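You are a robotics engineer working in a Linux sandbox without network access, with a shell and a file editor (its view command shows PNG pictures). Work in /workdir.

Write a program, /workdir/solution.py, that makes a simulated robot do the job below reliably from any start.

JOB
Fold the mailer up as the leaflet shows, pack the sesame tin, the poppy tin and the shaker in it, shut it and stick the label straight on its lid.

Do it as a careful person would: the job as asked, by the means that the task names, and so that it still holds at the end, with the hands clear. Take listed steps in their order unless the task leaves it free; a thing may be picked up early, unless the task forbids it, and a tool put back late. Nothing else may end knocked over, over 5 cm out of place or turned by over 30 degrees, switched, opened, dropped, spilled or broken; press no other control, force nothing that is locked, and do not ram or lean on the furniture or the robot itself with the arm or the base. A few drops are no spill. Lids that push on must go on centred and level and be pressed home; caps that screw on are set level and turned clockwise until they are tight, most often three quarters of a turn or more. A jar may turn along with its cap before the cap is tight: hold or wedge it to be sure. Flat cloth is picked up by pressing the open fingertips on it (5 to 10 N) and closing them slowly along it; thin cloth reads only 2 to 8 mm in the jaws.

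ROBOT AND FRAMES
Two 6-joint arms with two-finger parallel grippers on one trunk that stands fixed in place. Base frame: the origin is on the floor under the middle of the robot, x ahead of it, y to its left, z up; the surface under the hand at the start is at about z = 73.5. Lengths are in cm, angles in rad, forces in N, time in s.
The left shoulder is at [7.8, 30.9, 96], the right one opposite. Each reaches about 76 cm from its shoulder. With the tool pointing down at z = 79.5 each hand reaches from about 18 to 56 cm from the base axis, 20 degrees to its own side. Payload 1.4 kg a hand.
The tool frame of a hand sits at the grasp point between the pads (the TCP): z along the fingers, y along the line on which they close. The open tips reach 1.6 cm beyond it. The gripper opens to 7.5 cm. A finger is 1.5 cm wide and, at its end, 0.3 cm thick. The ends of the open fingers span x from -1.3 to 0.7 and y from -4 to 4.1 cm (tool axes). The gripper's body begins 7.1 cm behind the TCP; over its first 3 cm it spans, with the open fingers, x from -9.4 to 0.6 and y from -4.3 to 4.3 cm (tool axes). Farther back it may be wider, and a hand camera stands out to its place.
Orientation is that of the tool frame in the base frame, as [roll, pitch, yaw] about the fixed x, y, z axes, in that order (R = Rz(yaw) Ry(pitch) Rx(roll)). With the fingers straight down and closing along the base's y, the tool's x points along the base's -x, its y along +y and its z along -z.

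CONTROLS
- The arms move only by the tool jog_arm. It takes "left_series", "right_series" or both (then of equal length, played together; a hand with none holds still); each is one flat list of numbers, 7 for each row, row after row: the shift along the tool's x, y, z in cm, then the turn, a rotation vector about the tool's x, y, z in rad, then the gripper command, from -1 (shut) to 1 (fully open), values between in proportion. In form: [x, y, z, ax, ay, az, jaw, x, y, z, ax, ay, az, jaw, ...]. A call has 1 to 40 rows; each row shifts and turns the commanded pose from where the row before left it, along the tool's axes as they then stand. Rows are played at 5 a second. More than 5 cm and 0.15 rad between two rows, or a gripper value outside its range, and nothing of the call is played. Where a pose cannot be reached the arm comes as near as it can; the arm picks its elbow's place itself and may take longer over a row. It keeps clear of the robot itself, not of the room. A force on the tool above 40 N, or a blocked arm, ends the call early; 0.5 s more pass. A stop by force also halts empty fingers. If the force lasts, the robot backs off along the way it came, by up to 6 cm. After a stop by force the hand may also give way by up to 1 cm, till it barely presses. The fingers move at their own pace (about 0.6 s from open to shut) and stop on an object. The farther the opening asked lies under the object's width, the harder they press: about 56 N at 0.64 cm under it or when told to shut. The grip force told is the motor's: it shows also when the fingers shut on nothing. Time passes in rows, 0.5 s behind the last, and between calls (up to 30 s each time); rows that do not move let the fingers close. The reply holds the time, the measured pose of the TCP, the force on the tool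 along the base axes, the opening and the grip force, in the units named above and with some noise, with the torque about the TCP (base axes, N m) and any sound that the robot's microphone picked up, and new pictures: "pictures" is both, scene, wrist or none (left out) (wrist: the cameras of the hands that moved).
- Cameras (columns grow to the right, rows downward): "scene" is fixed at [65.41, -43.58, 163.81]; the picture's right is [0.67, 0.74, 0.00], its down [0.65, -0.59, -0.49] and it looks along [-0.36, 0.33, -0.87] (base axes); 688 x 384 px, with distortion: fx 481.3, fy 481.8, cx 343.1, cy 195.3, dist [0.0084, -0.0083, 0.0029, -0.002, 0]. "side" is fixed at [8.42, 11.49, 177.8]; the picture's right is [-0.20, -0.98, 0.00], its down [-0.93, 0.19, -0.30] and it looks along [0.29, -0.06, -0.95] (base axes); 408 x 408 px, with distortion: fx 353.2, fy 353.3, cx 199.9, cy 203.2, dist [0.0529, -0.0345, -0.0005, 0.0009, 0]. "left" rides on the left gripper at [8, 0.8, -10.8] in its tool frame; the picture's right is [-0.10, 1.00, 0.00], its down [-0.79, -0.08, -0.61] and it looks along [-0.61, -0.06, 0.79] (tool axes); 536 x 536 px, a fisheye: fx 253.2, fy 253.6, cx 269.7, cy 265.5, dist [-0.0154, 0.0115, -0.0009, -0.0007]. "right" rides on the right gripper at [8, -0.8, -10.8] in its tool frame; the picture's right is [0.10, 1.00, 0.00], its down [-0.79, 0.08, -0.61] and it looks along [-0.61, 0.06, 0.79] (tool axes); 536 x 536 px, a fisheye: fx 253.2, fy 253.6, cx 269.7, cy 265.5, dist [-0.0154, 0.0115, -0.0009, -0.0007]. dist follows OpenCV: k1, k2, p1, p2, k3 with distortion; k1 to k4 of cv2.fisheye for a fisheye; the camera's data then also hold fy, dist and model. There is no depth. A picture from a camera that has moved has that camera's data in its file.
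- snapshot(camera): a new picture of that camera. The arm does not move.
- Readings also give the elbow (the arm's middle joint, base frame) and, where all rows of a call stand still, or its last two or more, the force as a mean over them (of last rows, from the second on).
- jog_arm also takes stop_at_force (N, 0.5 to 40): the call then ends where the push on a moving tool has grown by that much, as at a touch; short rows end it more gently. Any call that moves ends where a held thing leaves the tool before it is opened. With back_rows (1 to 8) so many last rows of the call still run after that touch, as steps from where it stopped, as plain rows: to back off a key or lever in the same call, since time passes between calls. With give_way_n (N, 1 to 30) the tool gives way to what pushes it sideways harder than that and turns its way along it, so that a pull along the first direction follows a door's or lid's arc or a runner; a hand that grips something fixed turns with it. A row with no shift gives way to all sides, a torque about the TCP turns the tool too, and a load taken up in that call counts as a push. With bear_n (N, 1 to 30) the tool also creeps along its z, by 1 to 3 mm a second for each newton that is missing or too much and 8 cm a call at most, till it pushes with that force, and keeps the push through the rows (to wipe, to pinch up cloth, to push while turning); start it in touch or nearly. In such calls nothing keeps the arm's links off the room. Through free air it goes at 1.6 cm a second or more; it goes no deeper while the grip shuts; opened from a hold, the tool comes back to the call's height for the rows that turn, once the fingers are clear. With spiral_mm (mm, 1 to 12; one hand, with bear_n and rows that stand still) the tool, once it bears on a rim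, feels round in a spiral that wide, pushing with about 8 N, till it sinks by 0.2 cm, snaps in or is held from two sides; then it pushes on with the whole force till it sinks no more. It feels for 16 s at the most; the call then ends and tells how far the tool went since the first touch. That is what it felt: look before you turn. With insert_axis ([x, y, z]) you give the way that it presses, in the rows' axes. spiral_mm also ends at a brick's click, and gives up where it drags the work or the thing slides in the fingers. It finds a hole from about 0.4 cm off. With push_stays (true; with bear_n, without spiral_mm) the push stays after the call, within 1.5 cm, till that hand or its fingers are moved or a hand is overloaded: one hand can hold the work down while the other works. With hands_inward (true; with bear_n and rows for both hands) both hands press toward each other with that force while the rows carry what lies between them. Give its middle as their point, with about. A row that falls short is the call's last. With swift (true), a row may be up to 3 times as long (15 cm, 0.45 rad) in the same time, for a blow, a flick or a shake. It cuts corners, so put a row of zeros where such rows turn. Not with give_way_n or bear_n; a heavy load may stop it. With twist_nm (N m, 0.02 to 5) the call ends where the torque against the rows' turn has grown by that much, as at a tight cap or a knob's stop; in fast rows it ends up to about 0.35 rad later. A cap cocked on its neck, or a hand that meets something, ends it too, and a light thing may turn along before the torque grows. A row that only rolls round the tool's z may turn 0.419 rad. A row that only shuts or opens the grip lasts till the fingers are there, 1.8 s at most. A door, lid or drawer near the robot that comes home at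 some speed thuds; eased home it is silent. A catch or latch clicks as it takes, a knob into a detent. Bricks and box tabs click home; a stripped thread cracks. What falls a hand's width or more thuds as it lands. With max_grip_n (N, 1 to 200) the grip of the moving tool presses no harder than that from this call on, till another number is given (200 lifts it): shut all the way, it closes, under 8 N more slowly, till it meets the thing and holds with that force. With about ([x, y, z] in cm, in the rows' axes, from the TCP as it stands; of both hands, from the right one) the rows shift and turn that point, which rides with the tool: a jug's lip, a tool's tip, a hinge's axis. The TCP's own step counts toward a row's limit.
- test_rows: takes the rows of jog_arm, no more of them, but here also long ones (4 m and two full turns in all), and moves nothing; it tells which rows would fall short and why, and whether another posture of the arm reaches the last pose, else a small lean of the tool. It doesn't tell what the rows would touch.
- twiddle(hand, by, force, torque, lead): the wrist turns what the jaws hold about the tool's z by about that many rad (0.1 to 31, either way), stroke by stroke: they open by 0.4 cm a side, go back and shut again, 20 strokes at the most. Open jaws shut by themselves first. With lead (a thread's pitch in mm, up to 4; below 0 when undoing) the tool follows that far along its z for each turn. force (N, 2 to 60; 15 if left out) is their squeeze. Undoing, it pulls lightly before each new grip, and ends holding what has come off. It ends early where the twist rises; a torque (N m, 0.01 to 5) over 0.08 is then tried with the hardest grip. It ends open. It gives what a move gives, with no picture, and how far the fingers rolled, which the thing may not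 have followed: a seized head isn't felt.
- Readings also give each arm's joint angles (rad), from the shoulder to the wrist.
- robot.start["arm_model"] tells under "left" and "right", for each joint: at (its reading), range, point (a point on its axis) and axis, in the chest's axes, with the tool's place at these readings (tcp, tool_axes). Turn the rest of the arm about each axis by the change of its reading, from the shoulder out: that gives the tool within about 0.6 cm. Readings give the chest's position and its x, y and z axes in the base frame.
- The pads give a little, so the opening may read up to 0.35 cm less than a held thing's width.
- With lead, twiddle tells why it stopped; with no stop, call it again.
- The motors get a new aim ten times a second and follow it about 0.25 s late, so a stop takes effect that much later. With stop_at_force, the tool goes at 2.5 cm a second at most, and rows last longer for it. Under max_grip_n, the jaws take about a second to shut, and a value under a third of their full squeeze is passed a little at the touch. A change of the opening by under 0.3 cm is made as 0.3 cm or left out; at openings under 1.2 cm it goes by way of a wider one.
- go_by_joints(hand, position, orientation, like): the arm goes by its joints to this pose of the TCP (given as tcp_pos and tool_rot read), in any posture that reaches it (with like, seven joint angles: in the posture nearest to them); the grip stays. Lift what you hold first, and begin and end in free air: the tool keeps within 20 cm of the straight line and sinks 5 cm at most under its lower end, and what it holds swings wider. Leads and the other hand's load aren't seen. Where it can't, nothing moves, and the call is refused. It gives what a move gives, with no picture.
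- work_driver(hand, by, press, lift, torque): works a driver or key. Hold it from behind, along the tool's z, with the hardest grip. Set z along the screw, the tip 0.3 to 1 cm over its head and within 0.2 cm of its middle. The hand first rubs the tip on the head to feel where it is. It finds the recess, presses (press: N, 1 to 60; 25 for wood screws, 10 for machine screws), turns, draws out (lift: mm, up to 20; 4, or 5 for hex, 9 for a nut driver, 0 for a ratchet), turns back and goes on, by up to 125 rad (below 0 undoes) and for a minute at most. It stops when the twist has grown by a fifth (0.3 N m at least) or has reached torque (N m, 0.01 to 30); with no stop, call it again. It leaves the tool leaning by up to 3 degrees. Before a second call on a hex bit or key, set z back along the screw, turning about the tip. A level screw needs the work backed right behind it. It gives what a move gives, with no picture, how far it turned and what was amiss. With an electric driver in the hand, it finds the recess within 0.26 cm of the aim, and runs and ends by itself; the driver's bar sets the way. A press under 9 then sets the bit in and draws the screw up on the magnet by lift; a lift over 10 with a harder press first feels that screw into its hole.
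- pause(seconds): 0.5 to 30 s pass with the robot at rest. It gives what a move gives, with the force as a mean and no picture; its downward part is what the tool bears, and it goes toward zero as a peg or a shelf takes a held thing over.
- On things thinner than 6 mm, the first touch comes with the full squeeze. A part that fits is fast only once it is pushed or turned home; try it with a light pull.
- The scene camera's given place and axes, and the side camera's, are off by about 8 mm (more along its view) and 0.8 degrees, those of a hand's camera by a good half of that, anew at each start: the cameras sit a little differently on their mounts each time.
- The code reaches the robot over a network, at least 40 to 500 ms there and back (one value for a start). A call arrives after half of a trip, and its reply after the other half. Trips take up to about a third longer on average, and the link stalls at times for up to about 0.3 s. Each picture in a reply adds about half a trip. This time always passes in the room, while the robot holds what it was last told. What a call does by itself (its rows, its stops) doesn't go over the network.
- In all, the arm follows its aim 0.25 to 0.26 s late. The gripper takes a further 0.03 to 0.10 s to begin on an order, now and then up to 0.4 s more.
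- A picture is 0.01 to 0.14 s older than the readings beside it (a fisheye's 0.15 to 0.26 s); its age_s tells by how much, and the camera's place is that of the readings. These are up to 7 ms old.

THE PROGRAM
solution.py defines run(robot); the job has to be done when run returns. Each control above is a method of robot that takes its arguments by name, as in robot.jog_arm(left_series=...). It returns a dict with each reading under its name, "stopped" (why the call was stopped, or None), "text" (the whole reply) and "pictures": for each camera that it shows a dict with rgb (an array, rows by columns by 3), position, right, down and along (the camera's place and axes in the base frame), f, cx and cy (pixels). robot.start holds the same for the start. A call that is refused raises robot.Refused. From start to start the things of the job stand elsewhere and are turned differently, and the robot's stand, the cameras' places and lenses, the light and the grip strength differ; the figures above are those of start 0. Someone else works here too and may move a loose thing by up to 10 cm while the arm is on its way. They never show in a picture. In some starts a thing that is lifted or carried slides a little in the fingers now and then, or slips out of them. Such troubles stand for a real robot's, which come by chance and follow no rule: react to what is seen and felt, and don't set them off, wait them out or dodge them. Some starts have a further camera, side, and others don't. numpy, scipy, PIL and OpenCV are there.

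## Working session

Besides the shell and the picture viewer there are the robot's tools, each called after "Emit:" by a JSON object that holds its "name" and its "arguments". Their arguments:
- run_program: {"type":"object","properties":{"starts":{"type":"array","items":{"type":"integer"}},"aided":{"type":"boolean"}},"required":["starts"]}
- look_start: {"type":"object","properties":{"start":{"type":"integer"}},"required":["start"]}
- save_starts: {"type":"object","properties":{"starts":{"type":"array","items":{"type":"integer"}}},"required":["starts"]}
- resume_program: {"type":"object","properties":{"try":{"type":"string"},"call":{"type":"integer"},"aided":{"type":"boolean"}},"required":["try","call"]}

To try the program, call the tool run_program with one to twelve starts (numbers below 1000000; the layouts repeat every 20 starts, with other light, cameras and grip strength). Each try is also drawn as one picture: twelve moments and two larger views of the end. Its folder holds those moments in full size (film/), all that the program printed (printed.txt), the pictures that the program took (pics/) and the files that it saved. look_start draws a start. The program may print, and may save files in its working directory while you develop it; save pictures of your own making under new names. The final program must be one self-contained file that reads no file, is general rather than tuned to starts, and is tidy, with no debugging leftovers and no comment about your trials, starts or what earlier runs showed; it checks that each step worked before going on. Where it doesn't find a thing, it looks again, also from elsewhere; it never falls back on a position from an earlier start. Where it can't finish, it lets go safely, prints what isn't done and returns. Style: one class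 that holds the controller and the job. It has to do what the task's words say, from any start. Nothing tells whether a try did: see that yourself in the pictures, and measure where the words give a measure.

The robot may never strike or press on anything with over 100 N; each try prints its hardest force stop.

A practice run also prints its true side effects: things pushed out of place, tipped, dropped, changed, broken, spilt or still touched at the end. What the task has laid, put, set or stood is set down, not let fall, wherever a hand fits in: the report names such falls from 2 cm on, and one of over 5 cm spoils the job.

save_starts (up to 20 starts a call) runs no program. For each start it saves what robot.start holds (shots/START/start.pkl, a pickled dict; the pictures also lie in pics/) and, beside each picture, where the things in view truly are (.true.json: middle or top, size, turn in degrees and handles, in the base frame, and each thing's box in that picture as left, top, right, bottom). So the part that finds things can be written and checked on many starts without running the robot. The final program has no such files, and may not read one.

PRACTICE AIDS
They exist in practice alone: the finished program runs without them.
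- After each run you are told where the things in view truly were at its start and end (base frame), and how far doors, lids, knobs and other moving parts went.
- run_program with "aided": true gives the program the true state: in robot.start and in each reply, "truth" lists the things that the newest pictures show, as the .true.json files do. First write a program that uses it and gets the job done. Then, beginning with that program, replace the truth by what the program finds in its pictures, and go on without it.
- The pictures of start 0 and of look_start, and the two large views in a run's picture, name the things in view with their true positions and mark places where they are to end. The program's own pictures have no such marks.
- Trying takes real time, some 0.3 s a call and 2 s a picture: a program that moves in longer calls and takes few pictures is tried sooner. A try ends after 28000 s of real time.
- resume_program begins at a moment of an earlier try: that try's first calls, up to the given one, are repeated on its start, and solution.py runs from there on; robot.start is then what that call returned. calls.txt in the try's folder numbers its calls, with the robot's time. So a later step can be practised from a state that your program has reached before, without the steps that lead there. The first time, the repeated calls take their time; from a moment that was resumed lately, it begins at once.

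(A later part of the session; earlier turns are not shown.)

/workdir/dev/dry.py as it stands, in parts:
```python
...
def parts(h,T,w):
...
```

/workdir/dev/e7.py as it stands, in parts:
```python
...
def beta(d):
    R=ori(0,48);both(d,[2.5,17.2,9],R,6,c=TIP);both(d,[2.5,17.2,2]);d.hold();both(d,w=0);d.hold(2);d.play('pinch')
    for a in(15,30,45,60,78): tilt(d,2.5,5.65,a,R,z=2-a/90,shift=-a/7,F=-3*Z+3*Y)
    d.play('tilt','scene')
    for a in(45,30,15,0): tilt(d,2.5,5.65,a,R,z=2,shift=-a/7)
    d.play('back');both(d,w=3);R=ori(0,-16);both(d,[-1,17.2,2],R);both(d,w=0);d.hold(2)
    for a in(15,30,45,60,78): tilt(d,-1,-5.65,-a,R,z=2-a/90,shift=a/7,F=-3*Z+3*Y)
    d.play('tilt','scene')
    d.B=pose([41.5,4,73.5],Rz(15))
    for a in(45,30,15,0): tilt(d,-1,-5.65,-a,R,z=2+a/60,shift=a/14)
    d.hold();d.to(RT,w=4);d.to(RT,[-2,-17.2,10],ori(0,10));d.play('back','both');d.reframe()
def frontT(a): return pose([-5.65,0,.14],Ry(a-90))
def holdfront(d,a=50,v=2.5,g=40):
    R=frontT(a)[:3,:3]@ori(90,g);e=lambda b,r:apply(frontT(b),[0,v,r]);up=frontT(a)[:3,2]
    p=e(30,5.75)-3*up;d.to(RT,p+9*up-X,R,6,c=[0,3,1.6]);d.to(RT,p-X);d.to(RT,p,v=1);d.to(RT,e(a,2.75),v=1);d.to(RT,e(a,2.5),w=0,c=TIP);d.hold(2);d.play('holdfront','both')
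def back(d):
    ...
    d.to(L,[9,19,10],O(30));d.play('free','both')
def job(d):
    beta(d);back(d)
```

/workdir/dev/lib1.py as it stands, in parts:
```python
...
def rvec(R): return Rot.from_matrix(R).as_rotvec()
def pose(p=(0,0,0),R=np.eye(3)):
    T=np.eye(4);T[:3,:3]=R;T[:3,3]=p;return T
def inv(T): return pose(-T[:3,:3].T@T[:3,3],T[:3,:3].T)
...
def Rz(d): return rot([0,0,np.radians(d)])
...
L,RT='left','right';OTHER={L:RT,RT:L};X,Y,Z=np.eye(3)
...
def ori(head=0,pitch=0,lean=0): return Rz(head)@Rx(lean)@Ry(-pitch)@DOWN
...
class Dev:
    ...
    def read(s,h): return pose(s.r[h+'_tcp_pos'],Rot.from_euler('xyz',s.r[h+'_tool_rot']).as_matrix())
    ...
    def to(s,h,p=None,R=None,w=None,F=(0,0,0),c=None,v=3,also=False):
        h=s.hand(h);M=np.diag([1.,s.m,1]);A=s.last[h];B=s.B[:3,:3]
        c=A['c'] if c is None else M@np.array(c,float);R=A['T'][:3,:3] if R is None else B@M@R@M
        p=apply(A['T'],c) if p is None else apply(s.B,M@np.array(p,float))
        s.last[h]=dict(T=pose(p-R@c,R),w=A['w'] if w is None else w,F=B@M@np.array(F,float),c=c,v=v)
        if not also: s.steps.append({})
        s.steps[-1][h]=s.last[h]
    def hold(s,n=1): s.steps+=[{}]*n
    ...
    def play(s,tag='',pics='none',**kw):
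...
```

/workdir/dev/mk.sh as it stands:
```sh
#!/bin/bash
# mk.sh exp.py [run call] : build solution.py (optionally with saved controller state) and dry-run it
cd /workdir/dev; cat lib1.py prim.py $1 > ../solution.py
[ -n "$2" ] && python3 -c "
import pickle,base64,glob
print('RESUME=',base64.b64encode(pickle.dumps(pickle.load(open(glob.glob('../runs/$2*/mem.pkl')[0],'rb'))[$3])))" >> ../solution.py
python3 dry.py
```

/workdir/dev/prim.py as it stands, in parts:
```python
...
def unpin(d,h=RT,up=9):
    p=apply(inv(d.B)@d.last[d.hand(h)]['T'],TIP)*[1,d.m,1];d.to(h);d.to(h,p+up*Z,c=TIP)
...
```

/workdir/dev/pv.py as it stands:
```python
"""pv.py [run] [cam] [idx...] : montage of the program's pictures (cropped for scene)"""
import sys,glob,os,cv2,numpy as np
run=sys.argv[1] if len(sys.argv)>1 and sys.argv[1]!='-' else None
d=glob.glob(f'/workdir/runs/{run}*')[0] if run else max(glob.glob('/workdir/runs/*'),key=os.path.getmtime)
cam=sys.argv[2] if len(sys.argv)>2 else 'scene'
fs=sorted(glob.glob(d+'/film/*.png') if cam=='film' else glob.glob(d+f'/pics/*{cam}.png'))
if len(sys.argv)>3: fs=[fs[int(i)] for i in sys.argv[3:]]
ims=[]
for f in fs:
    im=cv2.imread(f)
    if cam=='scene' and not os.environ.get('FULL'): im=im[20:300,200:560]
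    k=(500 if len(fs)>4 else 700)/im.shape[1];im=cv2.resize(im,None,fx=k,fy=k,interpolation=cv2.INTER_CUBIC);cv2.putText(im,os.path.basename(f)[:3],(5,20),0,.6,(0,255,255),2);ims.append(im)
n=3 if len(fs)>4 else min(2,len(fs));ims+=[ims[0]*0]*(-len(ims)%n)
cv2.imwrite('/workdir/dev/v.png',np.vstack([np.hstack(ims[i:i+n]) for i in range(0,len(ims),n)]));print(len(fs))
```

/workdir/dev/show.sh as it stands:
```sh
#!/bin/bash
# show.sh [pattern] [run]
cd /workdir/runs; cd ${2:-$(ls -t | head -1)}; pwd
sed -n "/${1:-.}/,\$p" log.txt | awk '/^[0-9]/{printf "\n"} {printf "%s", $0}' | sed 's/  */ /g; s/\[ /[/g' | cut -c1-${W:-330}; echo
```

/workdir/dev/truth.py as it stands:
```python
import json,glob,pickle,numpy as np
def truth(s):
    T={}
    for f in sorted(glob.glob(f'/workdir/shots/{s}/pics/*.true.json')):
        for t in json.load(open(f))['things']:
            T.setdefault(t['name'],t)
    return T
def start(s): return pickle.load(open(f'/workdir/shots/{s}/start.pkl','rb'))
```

Emit:
{"name": "resume_program", "arguments": {"try": "025_start16", "call": 19, "aided": true}}

```text
start 16: the program ran to its end; ended at 104 s after 9 calls; force stops 0; side effects: none; picture: runs/026_start16/film.png
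truly, at the start (base frame, cm): mailer middle [28.3, -1.7, 73.6], turned -89.0 degrees; sesame tin middle [66.3, 25.2, 74.7], turned -146.0 degrees; mailer inside top [28.7, -1.7, 73.8], turned -89.0 degrees; poppy tin middle [54.9, 18.0, 74.7], turned -46.0 degrees; shaker middle [45.6, 27.9, 75.2], turned 151.0 degrees; label middle [48.3, -29.9, 81.0], turned -102.0 degrees; mailer left inner wall middle [27.8, 18.5, 73.6], turned to 0.0 degrees (shut 90.0, open 0.0); mailer left wall top middle [27.9, 15.3, 73.6], turned to 0.0 degrees (shut 90.0, open 0.0); mailer left back ear middle [36.4, 11.5, 73.6], turned to 0.0 degrees (shut 90.0, open 0.0); mailer left outer wall middle [28.0, 12.1, 73.6], turned to 0.0 degrees (shut 90.0, open 0.0); mailer left lid wing middle [45.0, 10.5, 73.6], turned to 0.0 degrees (shut 90.0, open 0.0); mailer right outer wall middle [28.6, -15.4, 73.6], turned to 0.0 degrees (shut 90.0, open 0.0); mailer right front ear middle [20.2, -14.9, 73.6], turned to -0.0 degrees (shut 90.0, open 0.0); mailer front wall middle [19.8, -1.9, 73.6], turned to -0.0 degrees (shut 90.0, open 0.0); mailer right wall top middle [28.7, -18.7, 73.6], turned to 0.0 degrees (shut 90.0, open 0.0); mailer left front ear middle [19.6, 11.1, 73.6], turned to -0.0 degrees (shut 90.0, open 0.0)
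truly, at the end (base frame, cm): mailer middle [38.9, -0.5, 73.7], turned -79.0 degrees; sesame tin middle [66.3, 25.2, 74.7], turned -146.0 degrees; mailer inside top [39.3, -0.5, 73.8], turned -79.0 degrees; poppy tin middle [54.1, 37.3, 74.7], turned -22.0 degrees; shaker middle [47.3, 41.2, 75.2], turned 170.0 degrees; label middle [48.3, -29.9, 81.0], turned -102.0 degrees; mailer left inner wall middle [35.8, 16.5, 76.7], turned to 79.7 degrees (shut 90.0, open 0.0); mailer front wall middle [30.6, -2.1, 73.7], turned to 0.3 degrees (shut 90.0, open 0.0); mailer left wall top middle [35.8, 16.2, 73.8], turned to 9.3 degrees (shut 90.0, open 0.0); mailer left outer wall middle [36.4, 13.0, 73.7], turned to 0.8 degrees (shut 90.0, open 0.0); mailer left front ear middle [28.3, 10.7, 73.7], turned to 0.0 degrees (shut 90.0, open 0.0); mailer right front ear middle [33.1, -14.8, 73.7], turned to 0.0 degrees (shut 90.0, open 0.0); mailer left back ear middle [44.8, 13.8, 73.7], turned to 0.4 degrees (shut 90.0, open 0.0); mailer right outer wall middle [41.5, -14.1, 73.7], turned to 0.0 degrees (shut 90.0, open 0.0); mailer left lid wing middle [53.5, 14.2, 73.7], turned to 0.1 degrees (shut 90.0, open 0.0); mailer back wall middle [47.4, 1.0, 73.7], turned to -0.0 degrees (shut 90.0, open 0.0)
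truly, parts that move: mailer left inner wall turns from 90 (shut) to 0 (open) degrees: 0 at the start, -0.2 to 154.2 on the way, 79.7 at the end; mailer left wall top turns from 90 (shut) to 0 (open) degrees: 0 at the start, 0 to 25.7 on the way, 9.3 at the end; mailer left back ear turns from 90 (shut) to 0 (open) degrees: 0 at the start, 0 to 0.4 on the way, 0.4 at the end; mailer left outer wall turns from 90 (shut) to 0 (open) degrees: 0 at the start, 0 to 1 on the way, 0.8 at the end; mailer left lid wing turns from 90 (shut) to 0 (open) degrees: 0 at the start, 0 to 0.1 on the way, 0.1 at the end; mailer right outer wall turns from 90 (shut) to 0 (open) degrees: 0 at the start, -0.2 to 0.3 on the way, 0 at the end; mailer right front ear turns from 90 (shut) to 0 (open) degrees: -0 at the start, -0 to -0 on the way, 0 at the end; mailer front wall turns from 90 (shut) to 0 (open) degrees: -0 at the start, -0 to 0.3 on the way, 0.3 at the end
```

```bash
cd /workdir/dev && ./show.sh; python3 pv.py
```

```text
/workdir/runs/026_start16

20 pinch t 75 l [2. 17.3 1.9] e [-0.5 0.1 -0.1] F [0 0 1] w 0.0 r [2.4 -17.8 2. ] e [-0.1 -0.6 -0. ] F [0 1 0] w 0.0 LOW=0 M=[38.8,0.0,73.7]9/0 RIW=10 RWT=77
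21 tilt t 79 l [-4.5 18.7 2.1] e [0.5 1.5 -1.2] F [-6 2 2] w 0.0 r [-4.4 -19.1 4.8] e [0.6 -1.9 1.5] F [0 0 11] w 0.0 RIW=11
22 back t 82 l [2.1 17.2 1.9] e [-0.4 -0. -0.1] F [3 1 1] w 0.0 r [2. -17.5 1.8] e [-0.5 -0.3 -0.2] F [0 1 1] w 0.0 
23 tilt t 90 l [2.9 19.6 2.5] e [-2.4 2.4 -2.3] F [0 1 6] w 0.0 r [3.2 -20.4 2.4] e [-2.1 -3.2 -2.4] F [0 2 3] w 0.0 M=[39.0,-0.1,73.7]10/0 RIW=10 RWT=74
24 back t 95 LIMIT right [0.4 1.5 0.2 1.7 1.5 0.1] l [-1.1 17.2 1.9] e [-0.1 -0. -0.1] F [-2 0 0] w 0.0 r [-2.2 -17.3 9.8] e [-0.2 -0.1 -0.2] F [11 4 0] w 4.0 RWT=72
25 holdfront t 100 right hand SHORT: row 16 (row 16: the arm would meet the robot's body; short by 0.5 cm and r [-13.9 1.2 8.6] e [-6.7 -1.3 6.5] F [0 1 0] w 6.1 
26 letgo t 102 l [-2.3 17.3 9.8] e [-0.3 0.1 -0.2] F [5 -2 0] w 4.0 LOW=1 M=[38.9,-0.5,73.7]11/0
27 under t 102 right hand SHORT: row 1 (row 1: the arm would meet the robot's body; short by 0.5 cm and 0 l [-2.3 20.8 9.6] e [-13.3 15.3 7.6] F [5 -3 1] w 3.6 r [-12.9 2.5 9.6] e [0.1 0.1 0.2] F [-1 0 5] w 0.0 
28 fold t 104 right hand SHORT: row 2 (row 2: the arm would meet the robot's body; short by 2.2 cm and 0 l [-2.7 18.8 10.7] e [-12.1 13.3 6. ] F [-4 2 1] w 0.0 r [-14.7 0.9 7.5] e [-1.7 -1.5 -1.9] F [1 0 0] w 0.0 

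5
```

View /workdir/dev/v.png

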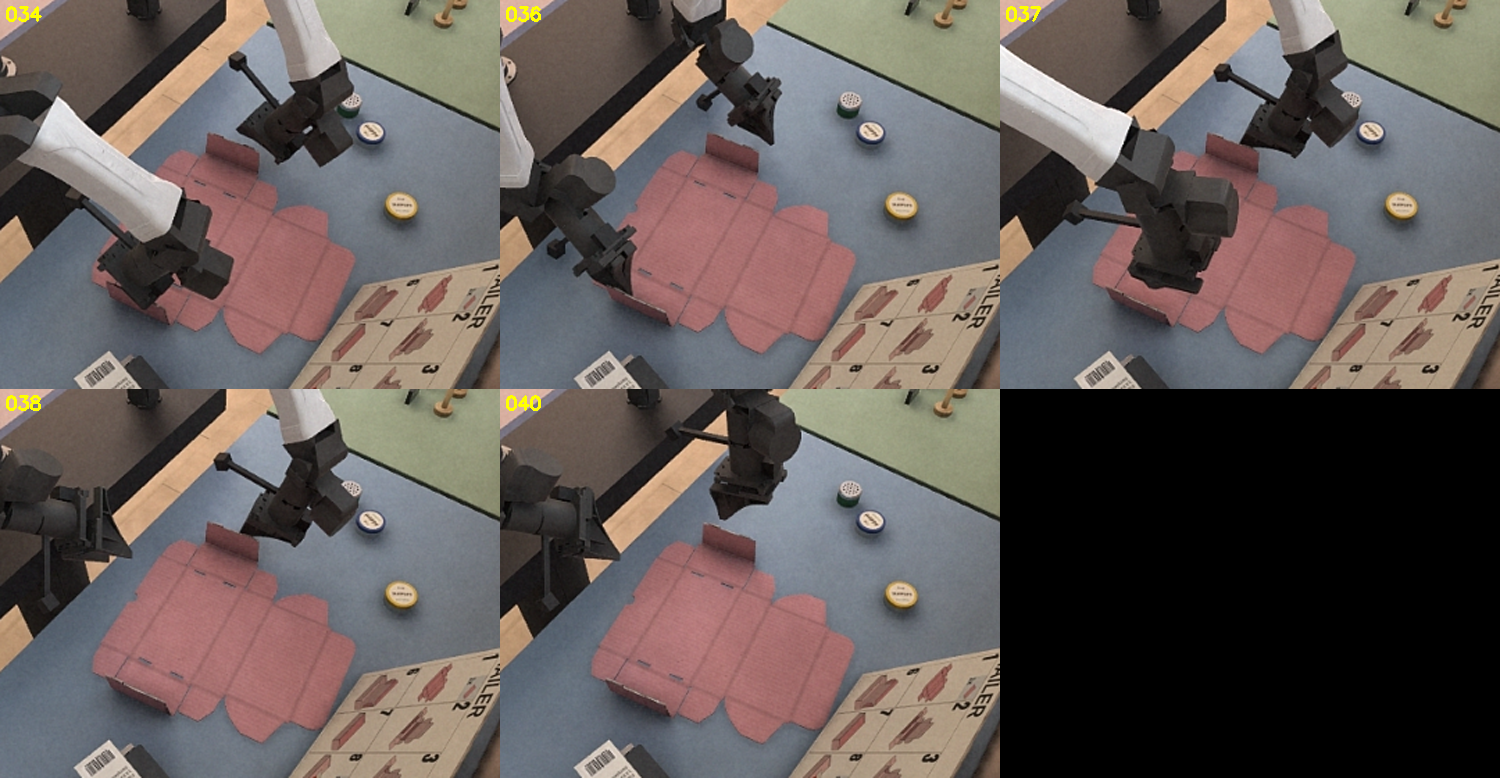

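```bash
cd /workdir/dev && ls ../runs/026_start16/film; python3 - <<'E'
from dry import *
for n,tag,r,c in pickle.load(open('../runs/026_start16/keep.pkl','rb')):
    if n>=25 and n!=26:
        T=pose(r['right_tcp_pos'],Rot.from_euler('xyz',r['right_tool_rot']).as_matrix());print(n,r['right_joint angles'],[l for l in r['text'].split('\n') if 'reach' in l])
        for k,p in parts(RT,T,r['right_width']).items(): print(k,p[p[:,0].argmin()],p[(p[:,0]+p[:,2]).argmin()])
E
```

```text
00_30s.png
01_36s.png
02_44s.png
03_56s.png
04_64s.png
05_70s.png
06_75s.png
07_79s.png
08_90s.png
09_99s.png
10_103s.png
11_104s.png
25 [1.077, 0.068, 0.0, 2.789, -0.639, 1.569, -0.887] ["right hand out of reach, approached as far as the arm can: row 16 (row 16: the arm would meet the robot's body; short by 0.5 cm and 0.035 rad)"]
finger [14.8  0.1 87.8] [19.4 -6.3 83.2]
body [13.2 -2.6 92. ] [19.5 -7.5 84.9]
cam [ 22.2 -16.4  88.5] [ 25.4 -16.4  84.5]
wrist [  4.9 -26.5 121.6] [  9.8 -15.6  97.9]
27 [1.077, 0.068, 0.0, 2.791, -0.641, 1.569, -0.888] ["right hand out of reach, approached as far as the arm can: row 1 (row 1: the arm would meet the robot's body; short by 0.5 cm and 0.0 rad)"]
finger [17.1  0.4 89.7] [21.7 -6.  85.1]
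body [13.1 -2.7 91.9] [19.4 -7.5 84.9]
cam [ 22.2 -16.5  88.4] [ 25.3 -16.5  84.4]
wrist [  4.9 -26.5 121.6] [  9.8 -15.6  97.9]
28 [1.087, 0.07, 0.0, 2.827, -0.593, 1.573, -0.878] ["right hand out of reach, approached as far as the arm can: row 2 (row 2: the arm would meet the robot's body; short by 2.2 cm and 0.07 rad)"]
finger [16.  -1.  87.9] [16.  -1.  87.9]
body [12.2 -3.9 90.6] [13.3 -1.8 88.4]
cam [ 21.1 -17.9  87.7] [ 22.4 -15.5  85.3]
wrist [  4.9 -26.5 121.7] [  9.3 -16.2  97.4]
```

View /workdir/runs/026_start16/film.png

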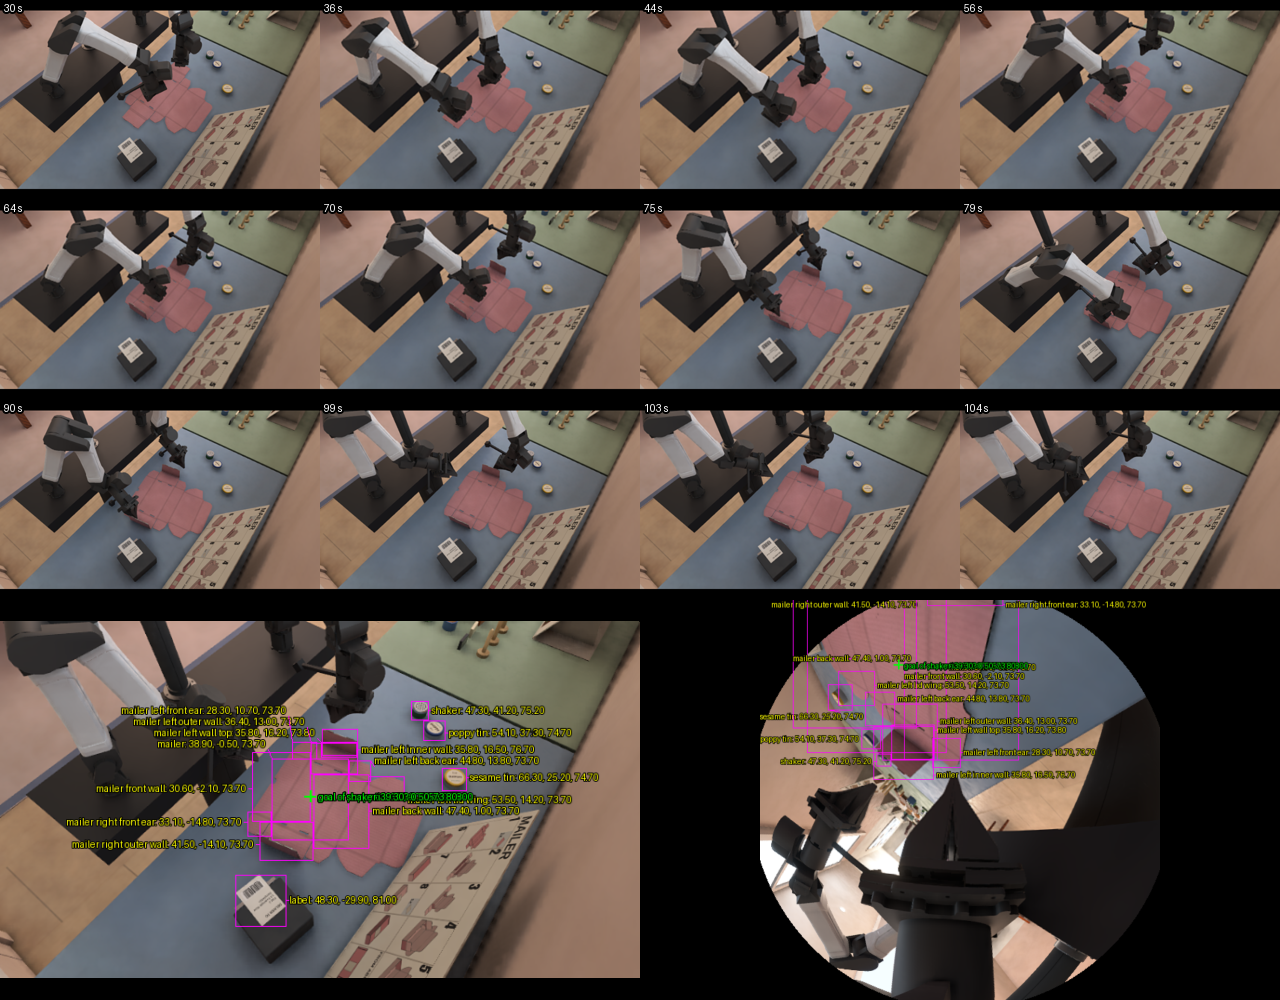

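```bash
cd /workdir/dev && cat top.py lay.py && python3 top.py && python3 lay.py
```

```text
from truth import *
from cam import *
import cv2
ims=[]
for s in range(20):
    p=start(s)['pictures']['side'];c=Cam(p);k=3
    yy,xx=np.meshgrid(np.arange(55,-55,-1/k),np.arange(80,8,-1/k))
    uv=c.proj(np.c_[xx.ravel(),yy.ravel(),np.full(xx.size,73.5)]).reshape(*xx.shape,2).astype(np.float32)
    im=cv2.remap(np.asarray(p['rgb'])[...,::-1].copy(),uv,None,cv2.INTER_LINEAR)
    P=lambda x,y:(int((55-y)*k),int((80-x)*k))
    cv2.drawMarker(im,P(38,0),(0,255,0),0,9);l=truth(s)['label'];a=np.radians(l['yaw']);f=np.array([-np.sin(a),np.cos(a)]);n=np.array([f[1],-f[0]])
    cv2.polylines(im,[np.array([P(*(np.array(l['centre'][:2])+f*(3.8+5.9*i)+n*6*j)) for i,j in((1,1),(1,-1),(-1,-1),(-1,1))])],True,(0,255,255))
    cv2.putText(im,str(s),(3,15),0,.5,(0,255,255),2);ims.append(im)
cv2.imwrite('v.png',np.vstack([np.hstack(ims[i:i+5]) for i in range(0,20,5)]))
from truth import *
from lib0 import *
for s in range(20):
    T=truth(s);T={t['name']:t for t in (T.values() if isinstance(T,dict) else T)}
    m=T['mailer'];B=pose([*m['centre'][:2],73.5],Rz(m['yaw']+90))
    print(s,m['centre'][:2],round(m['yaw']+90),*[f"{n[:7]}:{apply(inv(B),T[n]['centre'])[:2].round().astype(int)}" for n in('sesame tin','poppy tin','shaker','label feeder') if n in T],round(T['label']['yaw']-m['yaw']))
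0 [27.8, -11.0] -12 sesame :[22 25] poppy t:[10 46] shaker:[14 20] label f:[ 17 -25] 39
1 [25.5, 11.0] 0 sesame :[32 14] poppy t:[29 29] shaker:[10 23] 26
2 [41.1, -12.2] 29 sesame :[35 13] poppy t:[26 29] shaker:[38 29] -1
3 [28.7, -6.7] 1 sesame :[25 24] poppy t:[ 7 35] shaker:[19 38] 18
4 [26.8, 7.2] 0 sesame :[ 9 36] poppy t:[ 6 28] shaker:[20 28] 27
5 [32.3, -1.8] 13 sesame :[19 26] poppy t:[37 22] shaker:[ 8 28] -28
6 [22.5, 0.3] 3 sesame :[30 23] poppy t:[19 23] shaker:[16 38] 26
7 [28.1, -4.4] -24 sesame :[26 28] poppy t:[-8 33] shaker:[ 8 36] 31
8 [32.3, 1.7] -20 sesame :[-9 30] poppy t:[12 28] shaker:[ 2 36] -10
9 [29.0, -1.5] -37 sesame :[-18  37] poppy t:[12 21] shaker:[-6 37] 36
10 [35.1, -11.0] 14 sesame :[25 35] poppy t:[28 21] shaker:[13 31] label f:[ -4 -31] -29
11 [24.5, 4.5] 10 sesame :[35 10] poppy t:[23 20] shaker:[12 34] -48
12 [32.6, -5.9] -34 sesame :[-16  36] poppy t:[-6 43] shaker:[ 2 28] 3
13 [30.4, 0.3] -22 sesame :[-7 27] poppy t:[ 6 33] shaker:[ 3 43] 6
14 [24.1, 1.3] -12 sesame :[10 27] poppy t:[11 37] shaker:[24 37] -21
15 [35.4, 6.1] -12 sesame :[ 8 27] poppy t:[20 29] shaker:[23 39] 19
16 [28.3, -1.7] 1 sesame :[38 26] poppy t:[27 19] shaker:[18 29] -13
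17 [35.2, 12.8] 11 sesame :[34  8] poppy t:[39 18] shaker:[18 31] 15
18 [31.3, -11.3] 5 sesame :[24 23] poppy t:[ 0 28] shaker:[15 37] -42
19 [37.5, 8.9] 14 sesame :[20 32] poppy t:[13 22] shaker:[31 17] label f:[ 11 -29] -4
```

View /workdir/dev/v.png

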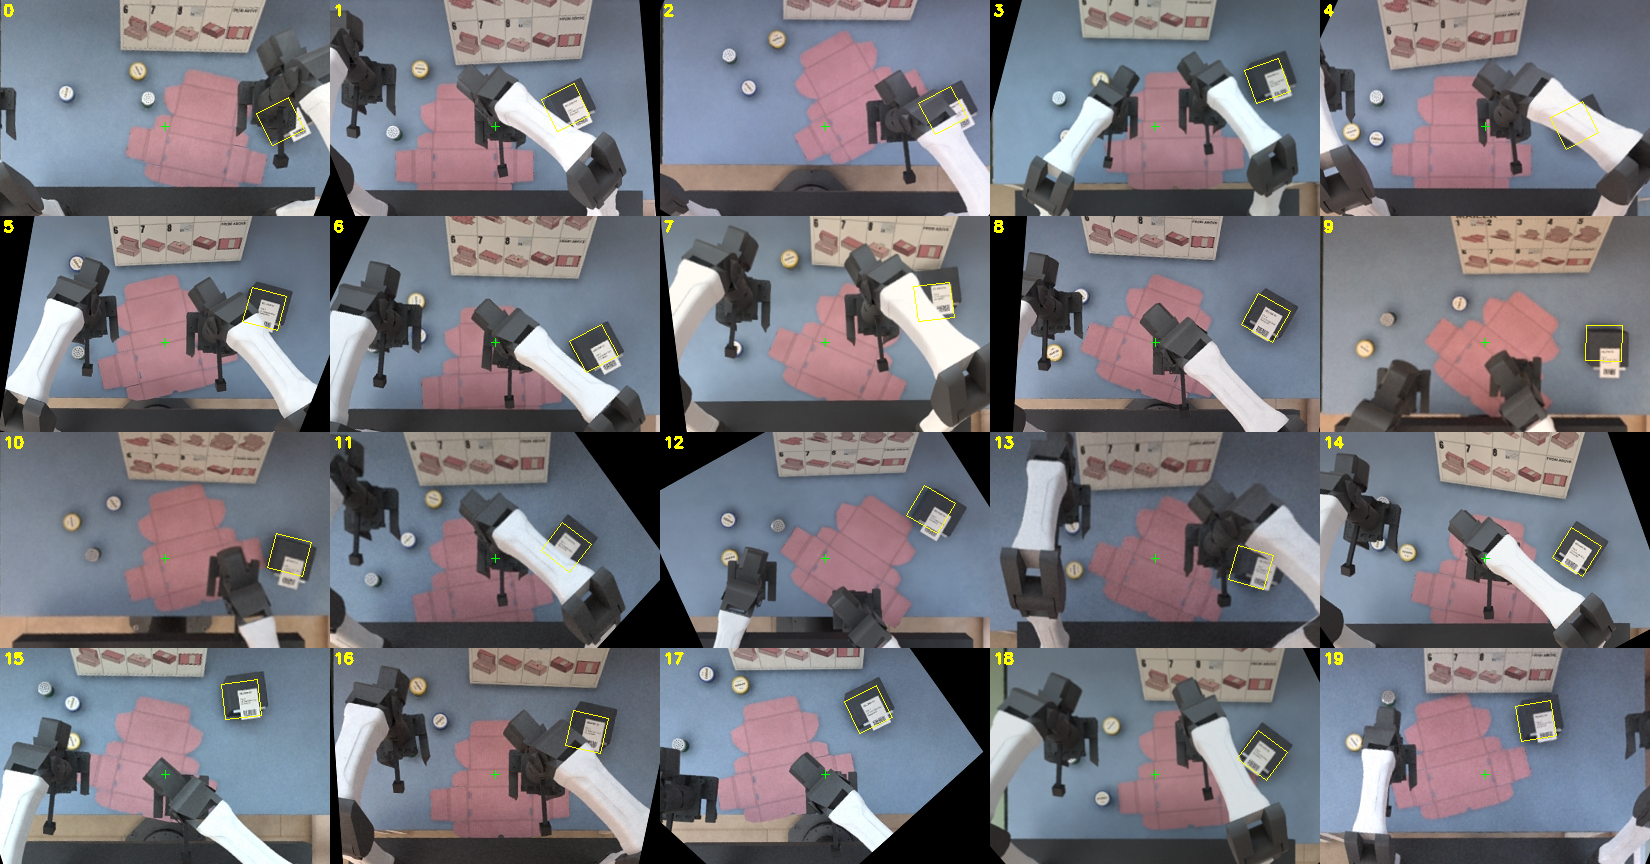

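```bash
cd /workdir/dev && python3 - <<'E'
s=open('e7.py').read()
s=s.replace("d.B=pose([41.5,4,73.5],Rz(15))","d.B=pose([41.5,8,73.5],Rz(20))").replace("p+9*up-X","p+4*up-X").replace("z=2+a/60,shift=a/14","z=2+a/60,shift=-3+a/9").replace("d.hold();d.to(RT,w=4);d.to(RT,[-2,-17.2,10],ori(0,10));","d.hold();d.to(RT,w=3);d.to(RT,R=ori(0,10));d.to(RT,w=0);d.hold(2);d.to(RT,[-1,-17.2,2]);d.to(L,[-1,17.2,2],also=True);d.hold();d.to(RT,w=4);d.to(RT,[-2,-17.2,10]);")
s=s.replace("def job(d):\n","""def probe(d):
    for R,y,z in((ori(0),0,85),(ori(0),-3,85),(ori(0),-6,85),(ori(90),-4,90),(ori(90),-4,76),(ori(90),-4,79),(ori(90),-4,84)):
        lo,hi=8,32
        for i in range(6):
            x=(lo+hi)/2;A=d.cmd[RT];rows=[]
            for T in(pose([34,y,z],R),pose([x,y,z],R)): D=inv(A)@T;A=T;rows+=[*D[:3,3],*rvec(D[:3,:3]),-1]
            t=d.robot.test_rows(right_series=[float(v) for v in rows])['text'];d.n+=1
            if 'short by' in t: lo=x;why=t
            else: hi=x
        print(R[0,0].round(),y,z,hi,why[:150],file=open('res.txt','a'))
def job(d):
    unpin(d);d.to(RT,[0,-20,10]);d.play()
    if hasattr(d.robot,'test_rows'): probe(d)
""")
open('e7.py','w').write(s)
E
./mk.sh e7.py 025 19 2>&1 | tail -12
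```

```text
25 back t 28  LIMIT right [0.5 1.5 0.2 1.7 1.5 0.1]
25 back lcam-plate:1.3
calls 18 time 55
```

Emit:
{"name": "resume_program", "arguments": {"try": "025_start16", "call": 19, "aided": true}}

```text
start 16: the program ran to its end; ended at 128 s after 60 calls; force stops 1, the hardest at 40 N; side effects: none; picture: runs/027_start16/film.png
truly, at the start (base frame, cm): mailer middle [28.3, -1.7, 73.6], turned -89.0 degrees; sesame tin middle [66.3, 25.2, 74.7], turned -146.0 degrees; mailer inside top [28.7, -1.7, 73.8], turned -89.0 degrees; poppy tin middle [54.9, 18.0, 74.7], turned -46.0 degrees; shaker middle [45.6, 27.9, 75.2], turned 151.0 degrees; label middle [48.3, -29.9, 81.0], turned -102.0 degrees; mailer left inner wall middle [27.8, 18.5, 73.6], turned to 0.0 degrees (shut 90.0, open 0.0); mailer left wall top middle [27.9, 15.3, 73.6], turned to 0.0 degrees (shut 90.0, open 0.0); mailer left back ear middle [36.4, 11.5, 73.6], turned to 0.0 degrees (shut 90.0, open 0.0); mailer left outer wall middle [28.0, 12.1, 73.6], turned to 0.0 degrees (shut 90.0, open 0.0); mailer left lid wing middle [45.0, 10.5, 73.6], turned to 0.0 degrees (shut 90.0, open 0.0); mailer right outer wall middle [28.6, -15.4, 73.6], turned to 0.0 degrees (shut 90.0, open 0.0); mailer right front ear middle [20.2, -14.9, 73.6], turned to -0.0 degrees (shut 90.0, open 0.0); mailer front wall middle [19.8, -1.9, 73.6], turned to -0.0 degrees (shut 90.0, open 0.0); mailer right wall top middle [28.7, -18.7, 73.6], turned to 0.0 degrees (shut 90.0, open 0.0); mailer left front ear middle [19.6, 11.1, 73.6], turned to -0.0 degrees (shut 90.0, open 0.0)
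truly, at the end (base frame, cm): mailer middle [39.1, 6.7, 73.7], turned -67.0 degrees; sesame tin middle [66.3, 25.2, 74.7], turned -146.0 degrees; mailer inside top [39.5, 6.8, 73.8], turned -67.0 degrees; poppy tin middle [54.1, 37.3, 74.7], turned -22.0 degrees; shaker middle [47.3, 41.2, 75.2], turned 170.0 degrees; label middle [48.3, -29.9, 81.0], turned -102.0 degrees; mailer left lid wing middle [49.3, 23.8, 78.3], turned to -1.4 degrees (shut 90.0, open 0.0); mailer left back ear middle [41.6, 21.8, 74.9], turned to 1.1 degrees (shut 90.0, open 0.0); mailer left inner wall middle [32.2, 23.1, 76.5], turned to 79.3 degrees (shut 90.0, open 0.0); mailer right front ear middle [36.7, -8.4, 75.0], turned to -0.8 degrees (shut 90.0, open 0.0); mailer right inner wall middle [45.7, -9.0, 77.2], turned to 7.8 degrees (shut 90.0, open 0.0); mailer left wall top middle [32.5, 22.3, 73.7], turned to 1.4 degrees (shut 90.0, open 0.0); mailer left outer wall middle [33.8, 19.4, 73.7], turned to -0.0 degrees (shut 90.0, open 0.0); mailer right wall top middle [45.6, -8.7, 74.0], turned to 78.1 degrees (shut 90.0, open 0.0); mailer right outer wall middle [44.4, -6.0, 73.6], turned to -0.0 degrees (shut 90.0, open 0.0); mailer lid middle [53.8, 12.9, 78.3], turned to -0.8 degrees (shut 90.0, open 0.0)
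truly, parts that move: mailer left inner wall turns from 90 (shut) to 0 (open) degrees: 0 at the start, 0 to 101.5 on the way, 79.3 at the end; mailer left wall top turns from 90 (shut) to 0 (open) degrees: 0 at the start, -4.5 to 9.4 on the way, 1.4 at the end; mailer left back ear turns from 90 (shut) to 0 (open) degrees: 0 at the start, -0.1 to 1.2 on the way, 1.1 at the end; mailer left outer wall turns from 90 (shut) to 0 (open) degrees: 0 at the start, -9.9 to 2.5 on the way, -0 at the end; mailer left lid wing turns from 90 (shut) to 0 (open) degrees: 0 at the start, -1.5 to 4 on the way, -1.4 at the end; mailer right outer wall turns from 90 (shut) to 0 (open) degrees: 0 at the start, -9.6 to 1.1 on the way, -0 at the end; mailer right front ear turns from 90 (shut) to 0 (open) degrees: -0 at the start, -7.3 to 0.1 on the way, -0.8 at the end; mailer front wall turns from 90 (shut) to 0 (open) degrees: -0 at the start, -0 to 54.8 on the way, 29.6 at the end
```

```bash
cd /workdir/dev && ./show.sh; cat ../runs/$(ls -t ../runs | head -1)/res.txt; python3 pv.py
```

```text
/workdir/runs/027_start16

20 t 73 r [-0.3 -20.2 10. ] e [-0.3 -0.2 -0. ] F [4 3 2] w 0.0 
63 pinch t 80 l [2.1 17. 1.8] e [-0.4 -0.2 -0.2] F [0 -1 0] w 0.2 r [1.8 -17. 1.9] e [-0.7 0.2 -0.1] F [0 1 0] w 0.2 LIW=79 M=[37.6,3.5,73.7]0/0 RIW=13 ROW=1 RWT=75
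64 tilt t 84 l [-3.9 17.3 3.7] e [1.1 0.1 0.3] F [-1 -2 6] w 0.2 r [-3.5 -17. 4.4] e [1.5 0.2 1.1] F [0 3 12] w 0.2 LIW=93 LOW=-7 LWT=4 M=[32.8,3.9,79.3]-1/74 RIW=18 ROW=-7 RWT=77
65 back t 87 l [2.2 17. 1.8] e [-0.3 -0.2 -0.2] F [0 -1 3] w 0.2 r [2.1 -16.9 1.9] e [-0.4 0.3 -0.1] F [1 0 1] w 0.2 LIW=81 LOW=1 LWT=7 M=[37.8,3.6,73.7]0/0 RIW=12 ROW=1 RWT=76
66 tilt t 95 l [5.4 16.6 5.5] e [0. -0.6 0.8] F [-2 -1 9] w 0.2 r [4.8 -17.2 4.5] e [-0.6 -0. -0.3] F [2 5 3] w 0.2 LIW=102 LOW=-10 LWT=-4 M=[43.3,3.1,79.3]-1/68 RIW=17 ROW=-10 RWT=82
67 back t 103 LIMIT right [0.5 1.5 0.2 1.7 1.5 0.1] l [-1.2 17.1 2.7] e [-0.2 -0.1 0.7] F [-2 0 5] w 0.2 r [-2. -17.2 9.9] e [0. -0. -0.1] F [-3 -2 -4] w 4.0 LIW=92 LOW=0 LWT=-2 M=[40.7,7.2,74.8]19/11 RIW=8 ROW=0 RWT=79
68 holdfront t 108 stopped in row 20 (right hand): the force on the tool passed its limit at 40 N (the readin r [-7.4 2.6 2.8] e [-0.1 0.1 0.7] F [1 0 -1] w 6.0 BW=28 FW=22 LIW=90 LWT=0 M=[40.3,7.2,74.7]18/11
69 letgo t 110 l [-2.2 17.4 9.7] e [-0.2 0.2 -0.3] F [4 -2 -1] w 4.0 LIW=79 M=[40.4,7.2,74.8]18/12 RWT=78
70 under t 114 l [11.8 6.7 1.8] e [0.8 1.2 -0.2] F [0 6 1] w 0.0 r [-7.3 -0. 1.8] e [-0.2 -2.4 -1. ] F [2 -2 1] w 0.2 BW=23 FW=52 LLW=-1 LOW=1 M=[40.3,3.6,73.8]11/1 RFE=-2
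71 fold t 115 l [9.8 6.5 4.4] e [0.4 1. -0.3] F [2 5 -1] w 0.0 r [-7.3 -0.1 1.7] e [-0.2 -2.4 -1.1] F [-2 -3 3] w 0.2 BW=50 LBE=1 LLW=4 M=[40.3,3.5,73.8]11/1
72 fold t 117 l [3.7 5.4 5.2] e [-3. -0.1 -0.6] F [4 1 -2] w 0.0 r [-7.3 0.5 1.9] e [-0.2 -1.8 -0.8] F [-3 -4 5] w 0.2 BW=27 FW=51 LIW=88 LLW=1 LOW=2 LWT=2 M=[40.0,4.9,74.1]16/2 RFE=-6
73 fold t 118 l [1.2 6.8 2.7] e [-2.7 1.3 -2.5] F [11 4 -3] w 0.0 r [-8.4 1.8 1.8] e [-1.2 -0.6 -1. ] F [-4 -3 4] w 0.2 BW=24 FW=55 LIW=99 LLW=-2 LWT=3 M=[38.5,6.2,74.2]20/3 RFE=-7
74 fold t 119 l [-1.4 8.1 0.8] e [-3.4 2.6 -3. ] F [3 1 -3] w 0.0 r [-8.7 2.1 1.8] e [-1.5 -0.2 -1. ] F [-2 -2 4] w 0.2 FW=53 LIW=82 LLW=-1 LOW=1 LWT=1 M=[38.2,6.5,73.8]21/1 RFE=-6
75 snap scene LIW=81
76 open t 120 l [-1.2 8.6 0.4] e [-3.3 3.1 -3.4] F [0 0 1] w 0.0 r [-8.4 2.3 2.1] e [-1.3 -0.1 -0.7] F [0 0 -2] w 2.5 FW=37 LIW=79 M=[38.5,6.8,73.9]21/2 RFE=-1
77 out t 124 r [-10.2 -20. 13.7] e [-0.2 -0. -0.3] F [-6 -1 -2] w 2.5 BW=25 FW=30 LOW=0 M=[38.9,6.7,73.7]23/0
78 press t 125 l [-1.3 8.6 0.1] e [-2.1 3.1 -1.3] F [1 5 17] w 0.0 M=[38.9,6.7,73.6]23/0
79 free t 128 l [9.1 19. 10.2] e [0.1 -0. 0.2] F [-3 -4 1] w 0.0 L=-1 M=[39.1,6.7,73.7]23/0

-1.0 0 85 17.0 right hand would fall short: row 2 (row 2: the arm would meet the robot's body; short by 0.5 cm and 0.0 rad; no clear posture reaches the last pose fr
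-1.0 -3 85 17.0 right hand would fall short: row 2 (row 2: the arm would meet the robot's body; short by 0.7 cm and 0.0 rad; no clear posture reaches the last pose fr
-1.0 -6 85 17.0 right hand would fall short: row 2 (row 2: the arm would meet the robot's body; short by 0.7 cm and 0.0 rad; no clear posture reaches the last pose fr
-0.0 -4 90 8.375 right hand would fall short: row 2 (row 2: the arm would meet the robot's body; short by 0.7 cm and 0.0 rad; no clear posture reaches the last pose fr
-0.0 -4 76 20.75 right hand would fall short: row 2 (row 2: the arm would meet the robot's body; short by 0.4 cm and 0.0 rad; no clear posture reaches the last pose fr
-0.0 -4 79 20.0 right hand would fall short: row 2 (row 2: the arm would meet the robot's body; short by 0.4 cm and 0.0 rad; no clear posture reaches the last pose fr
-0.0 -4 84 17.375 right hand would fall short: row 2 (row 2: the arm would meet the robot's body; short by 0.4 cm and 0.0 rad; no clear posture reaches the last pose fr
9
```

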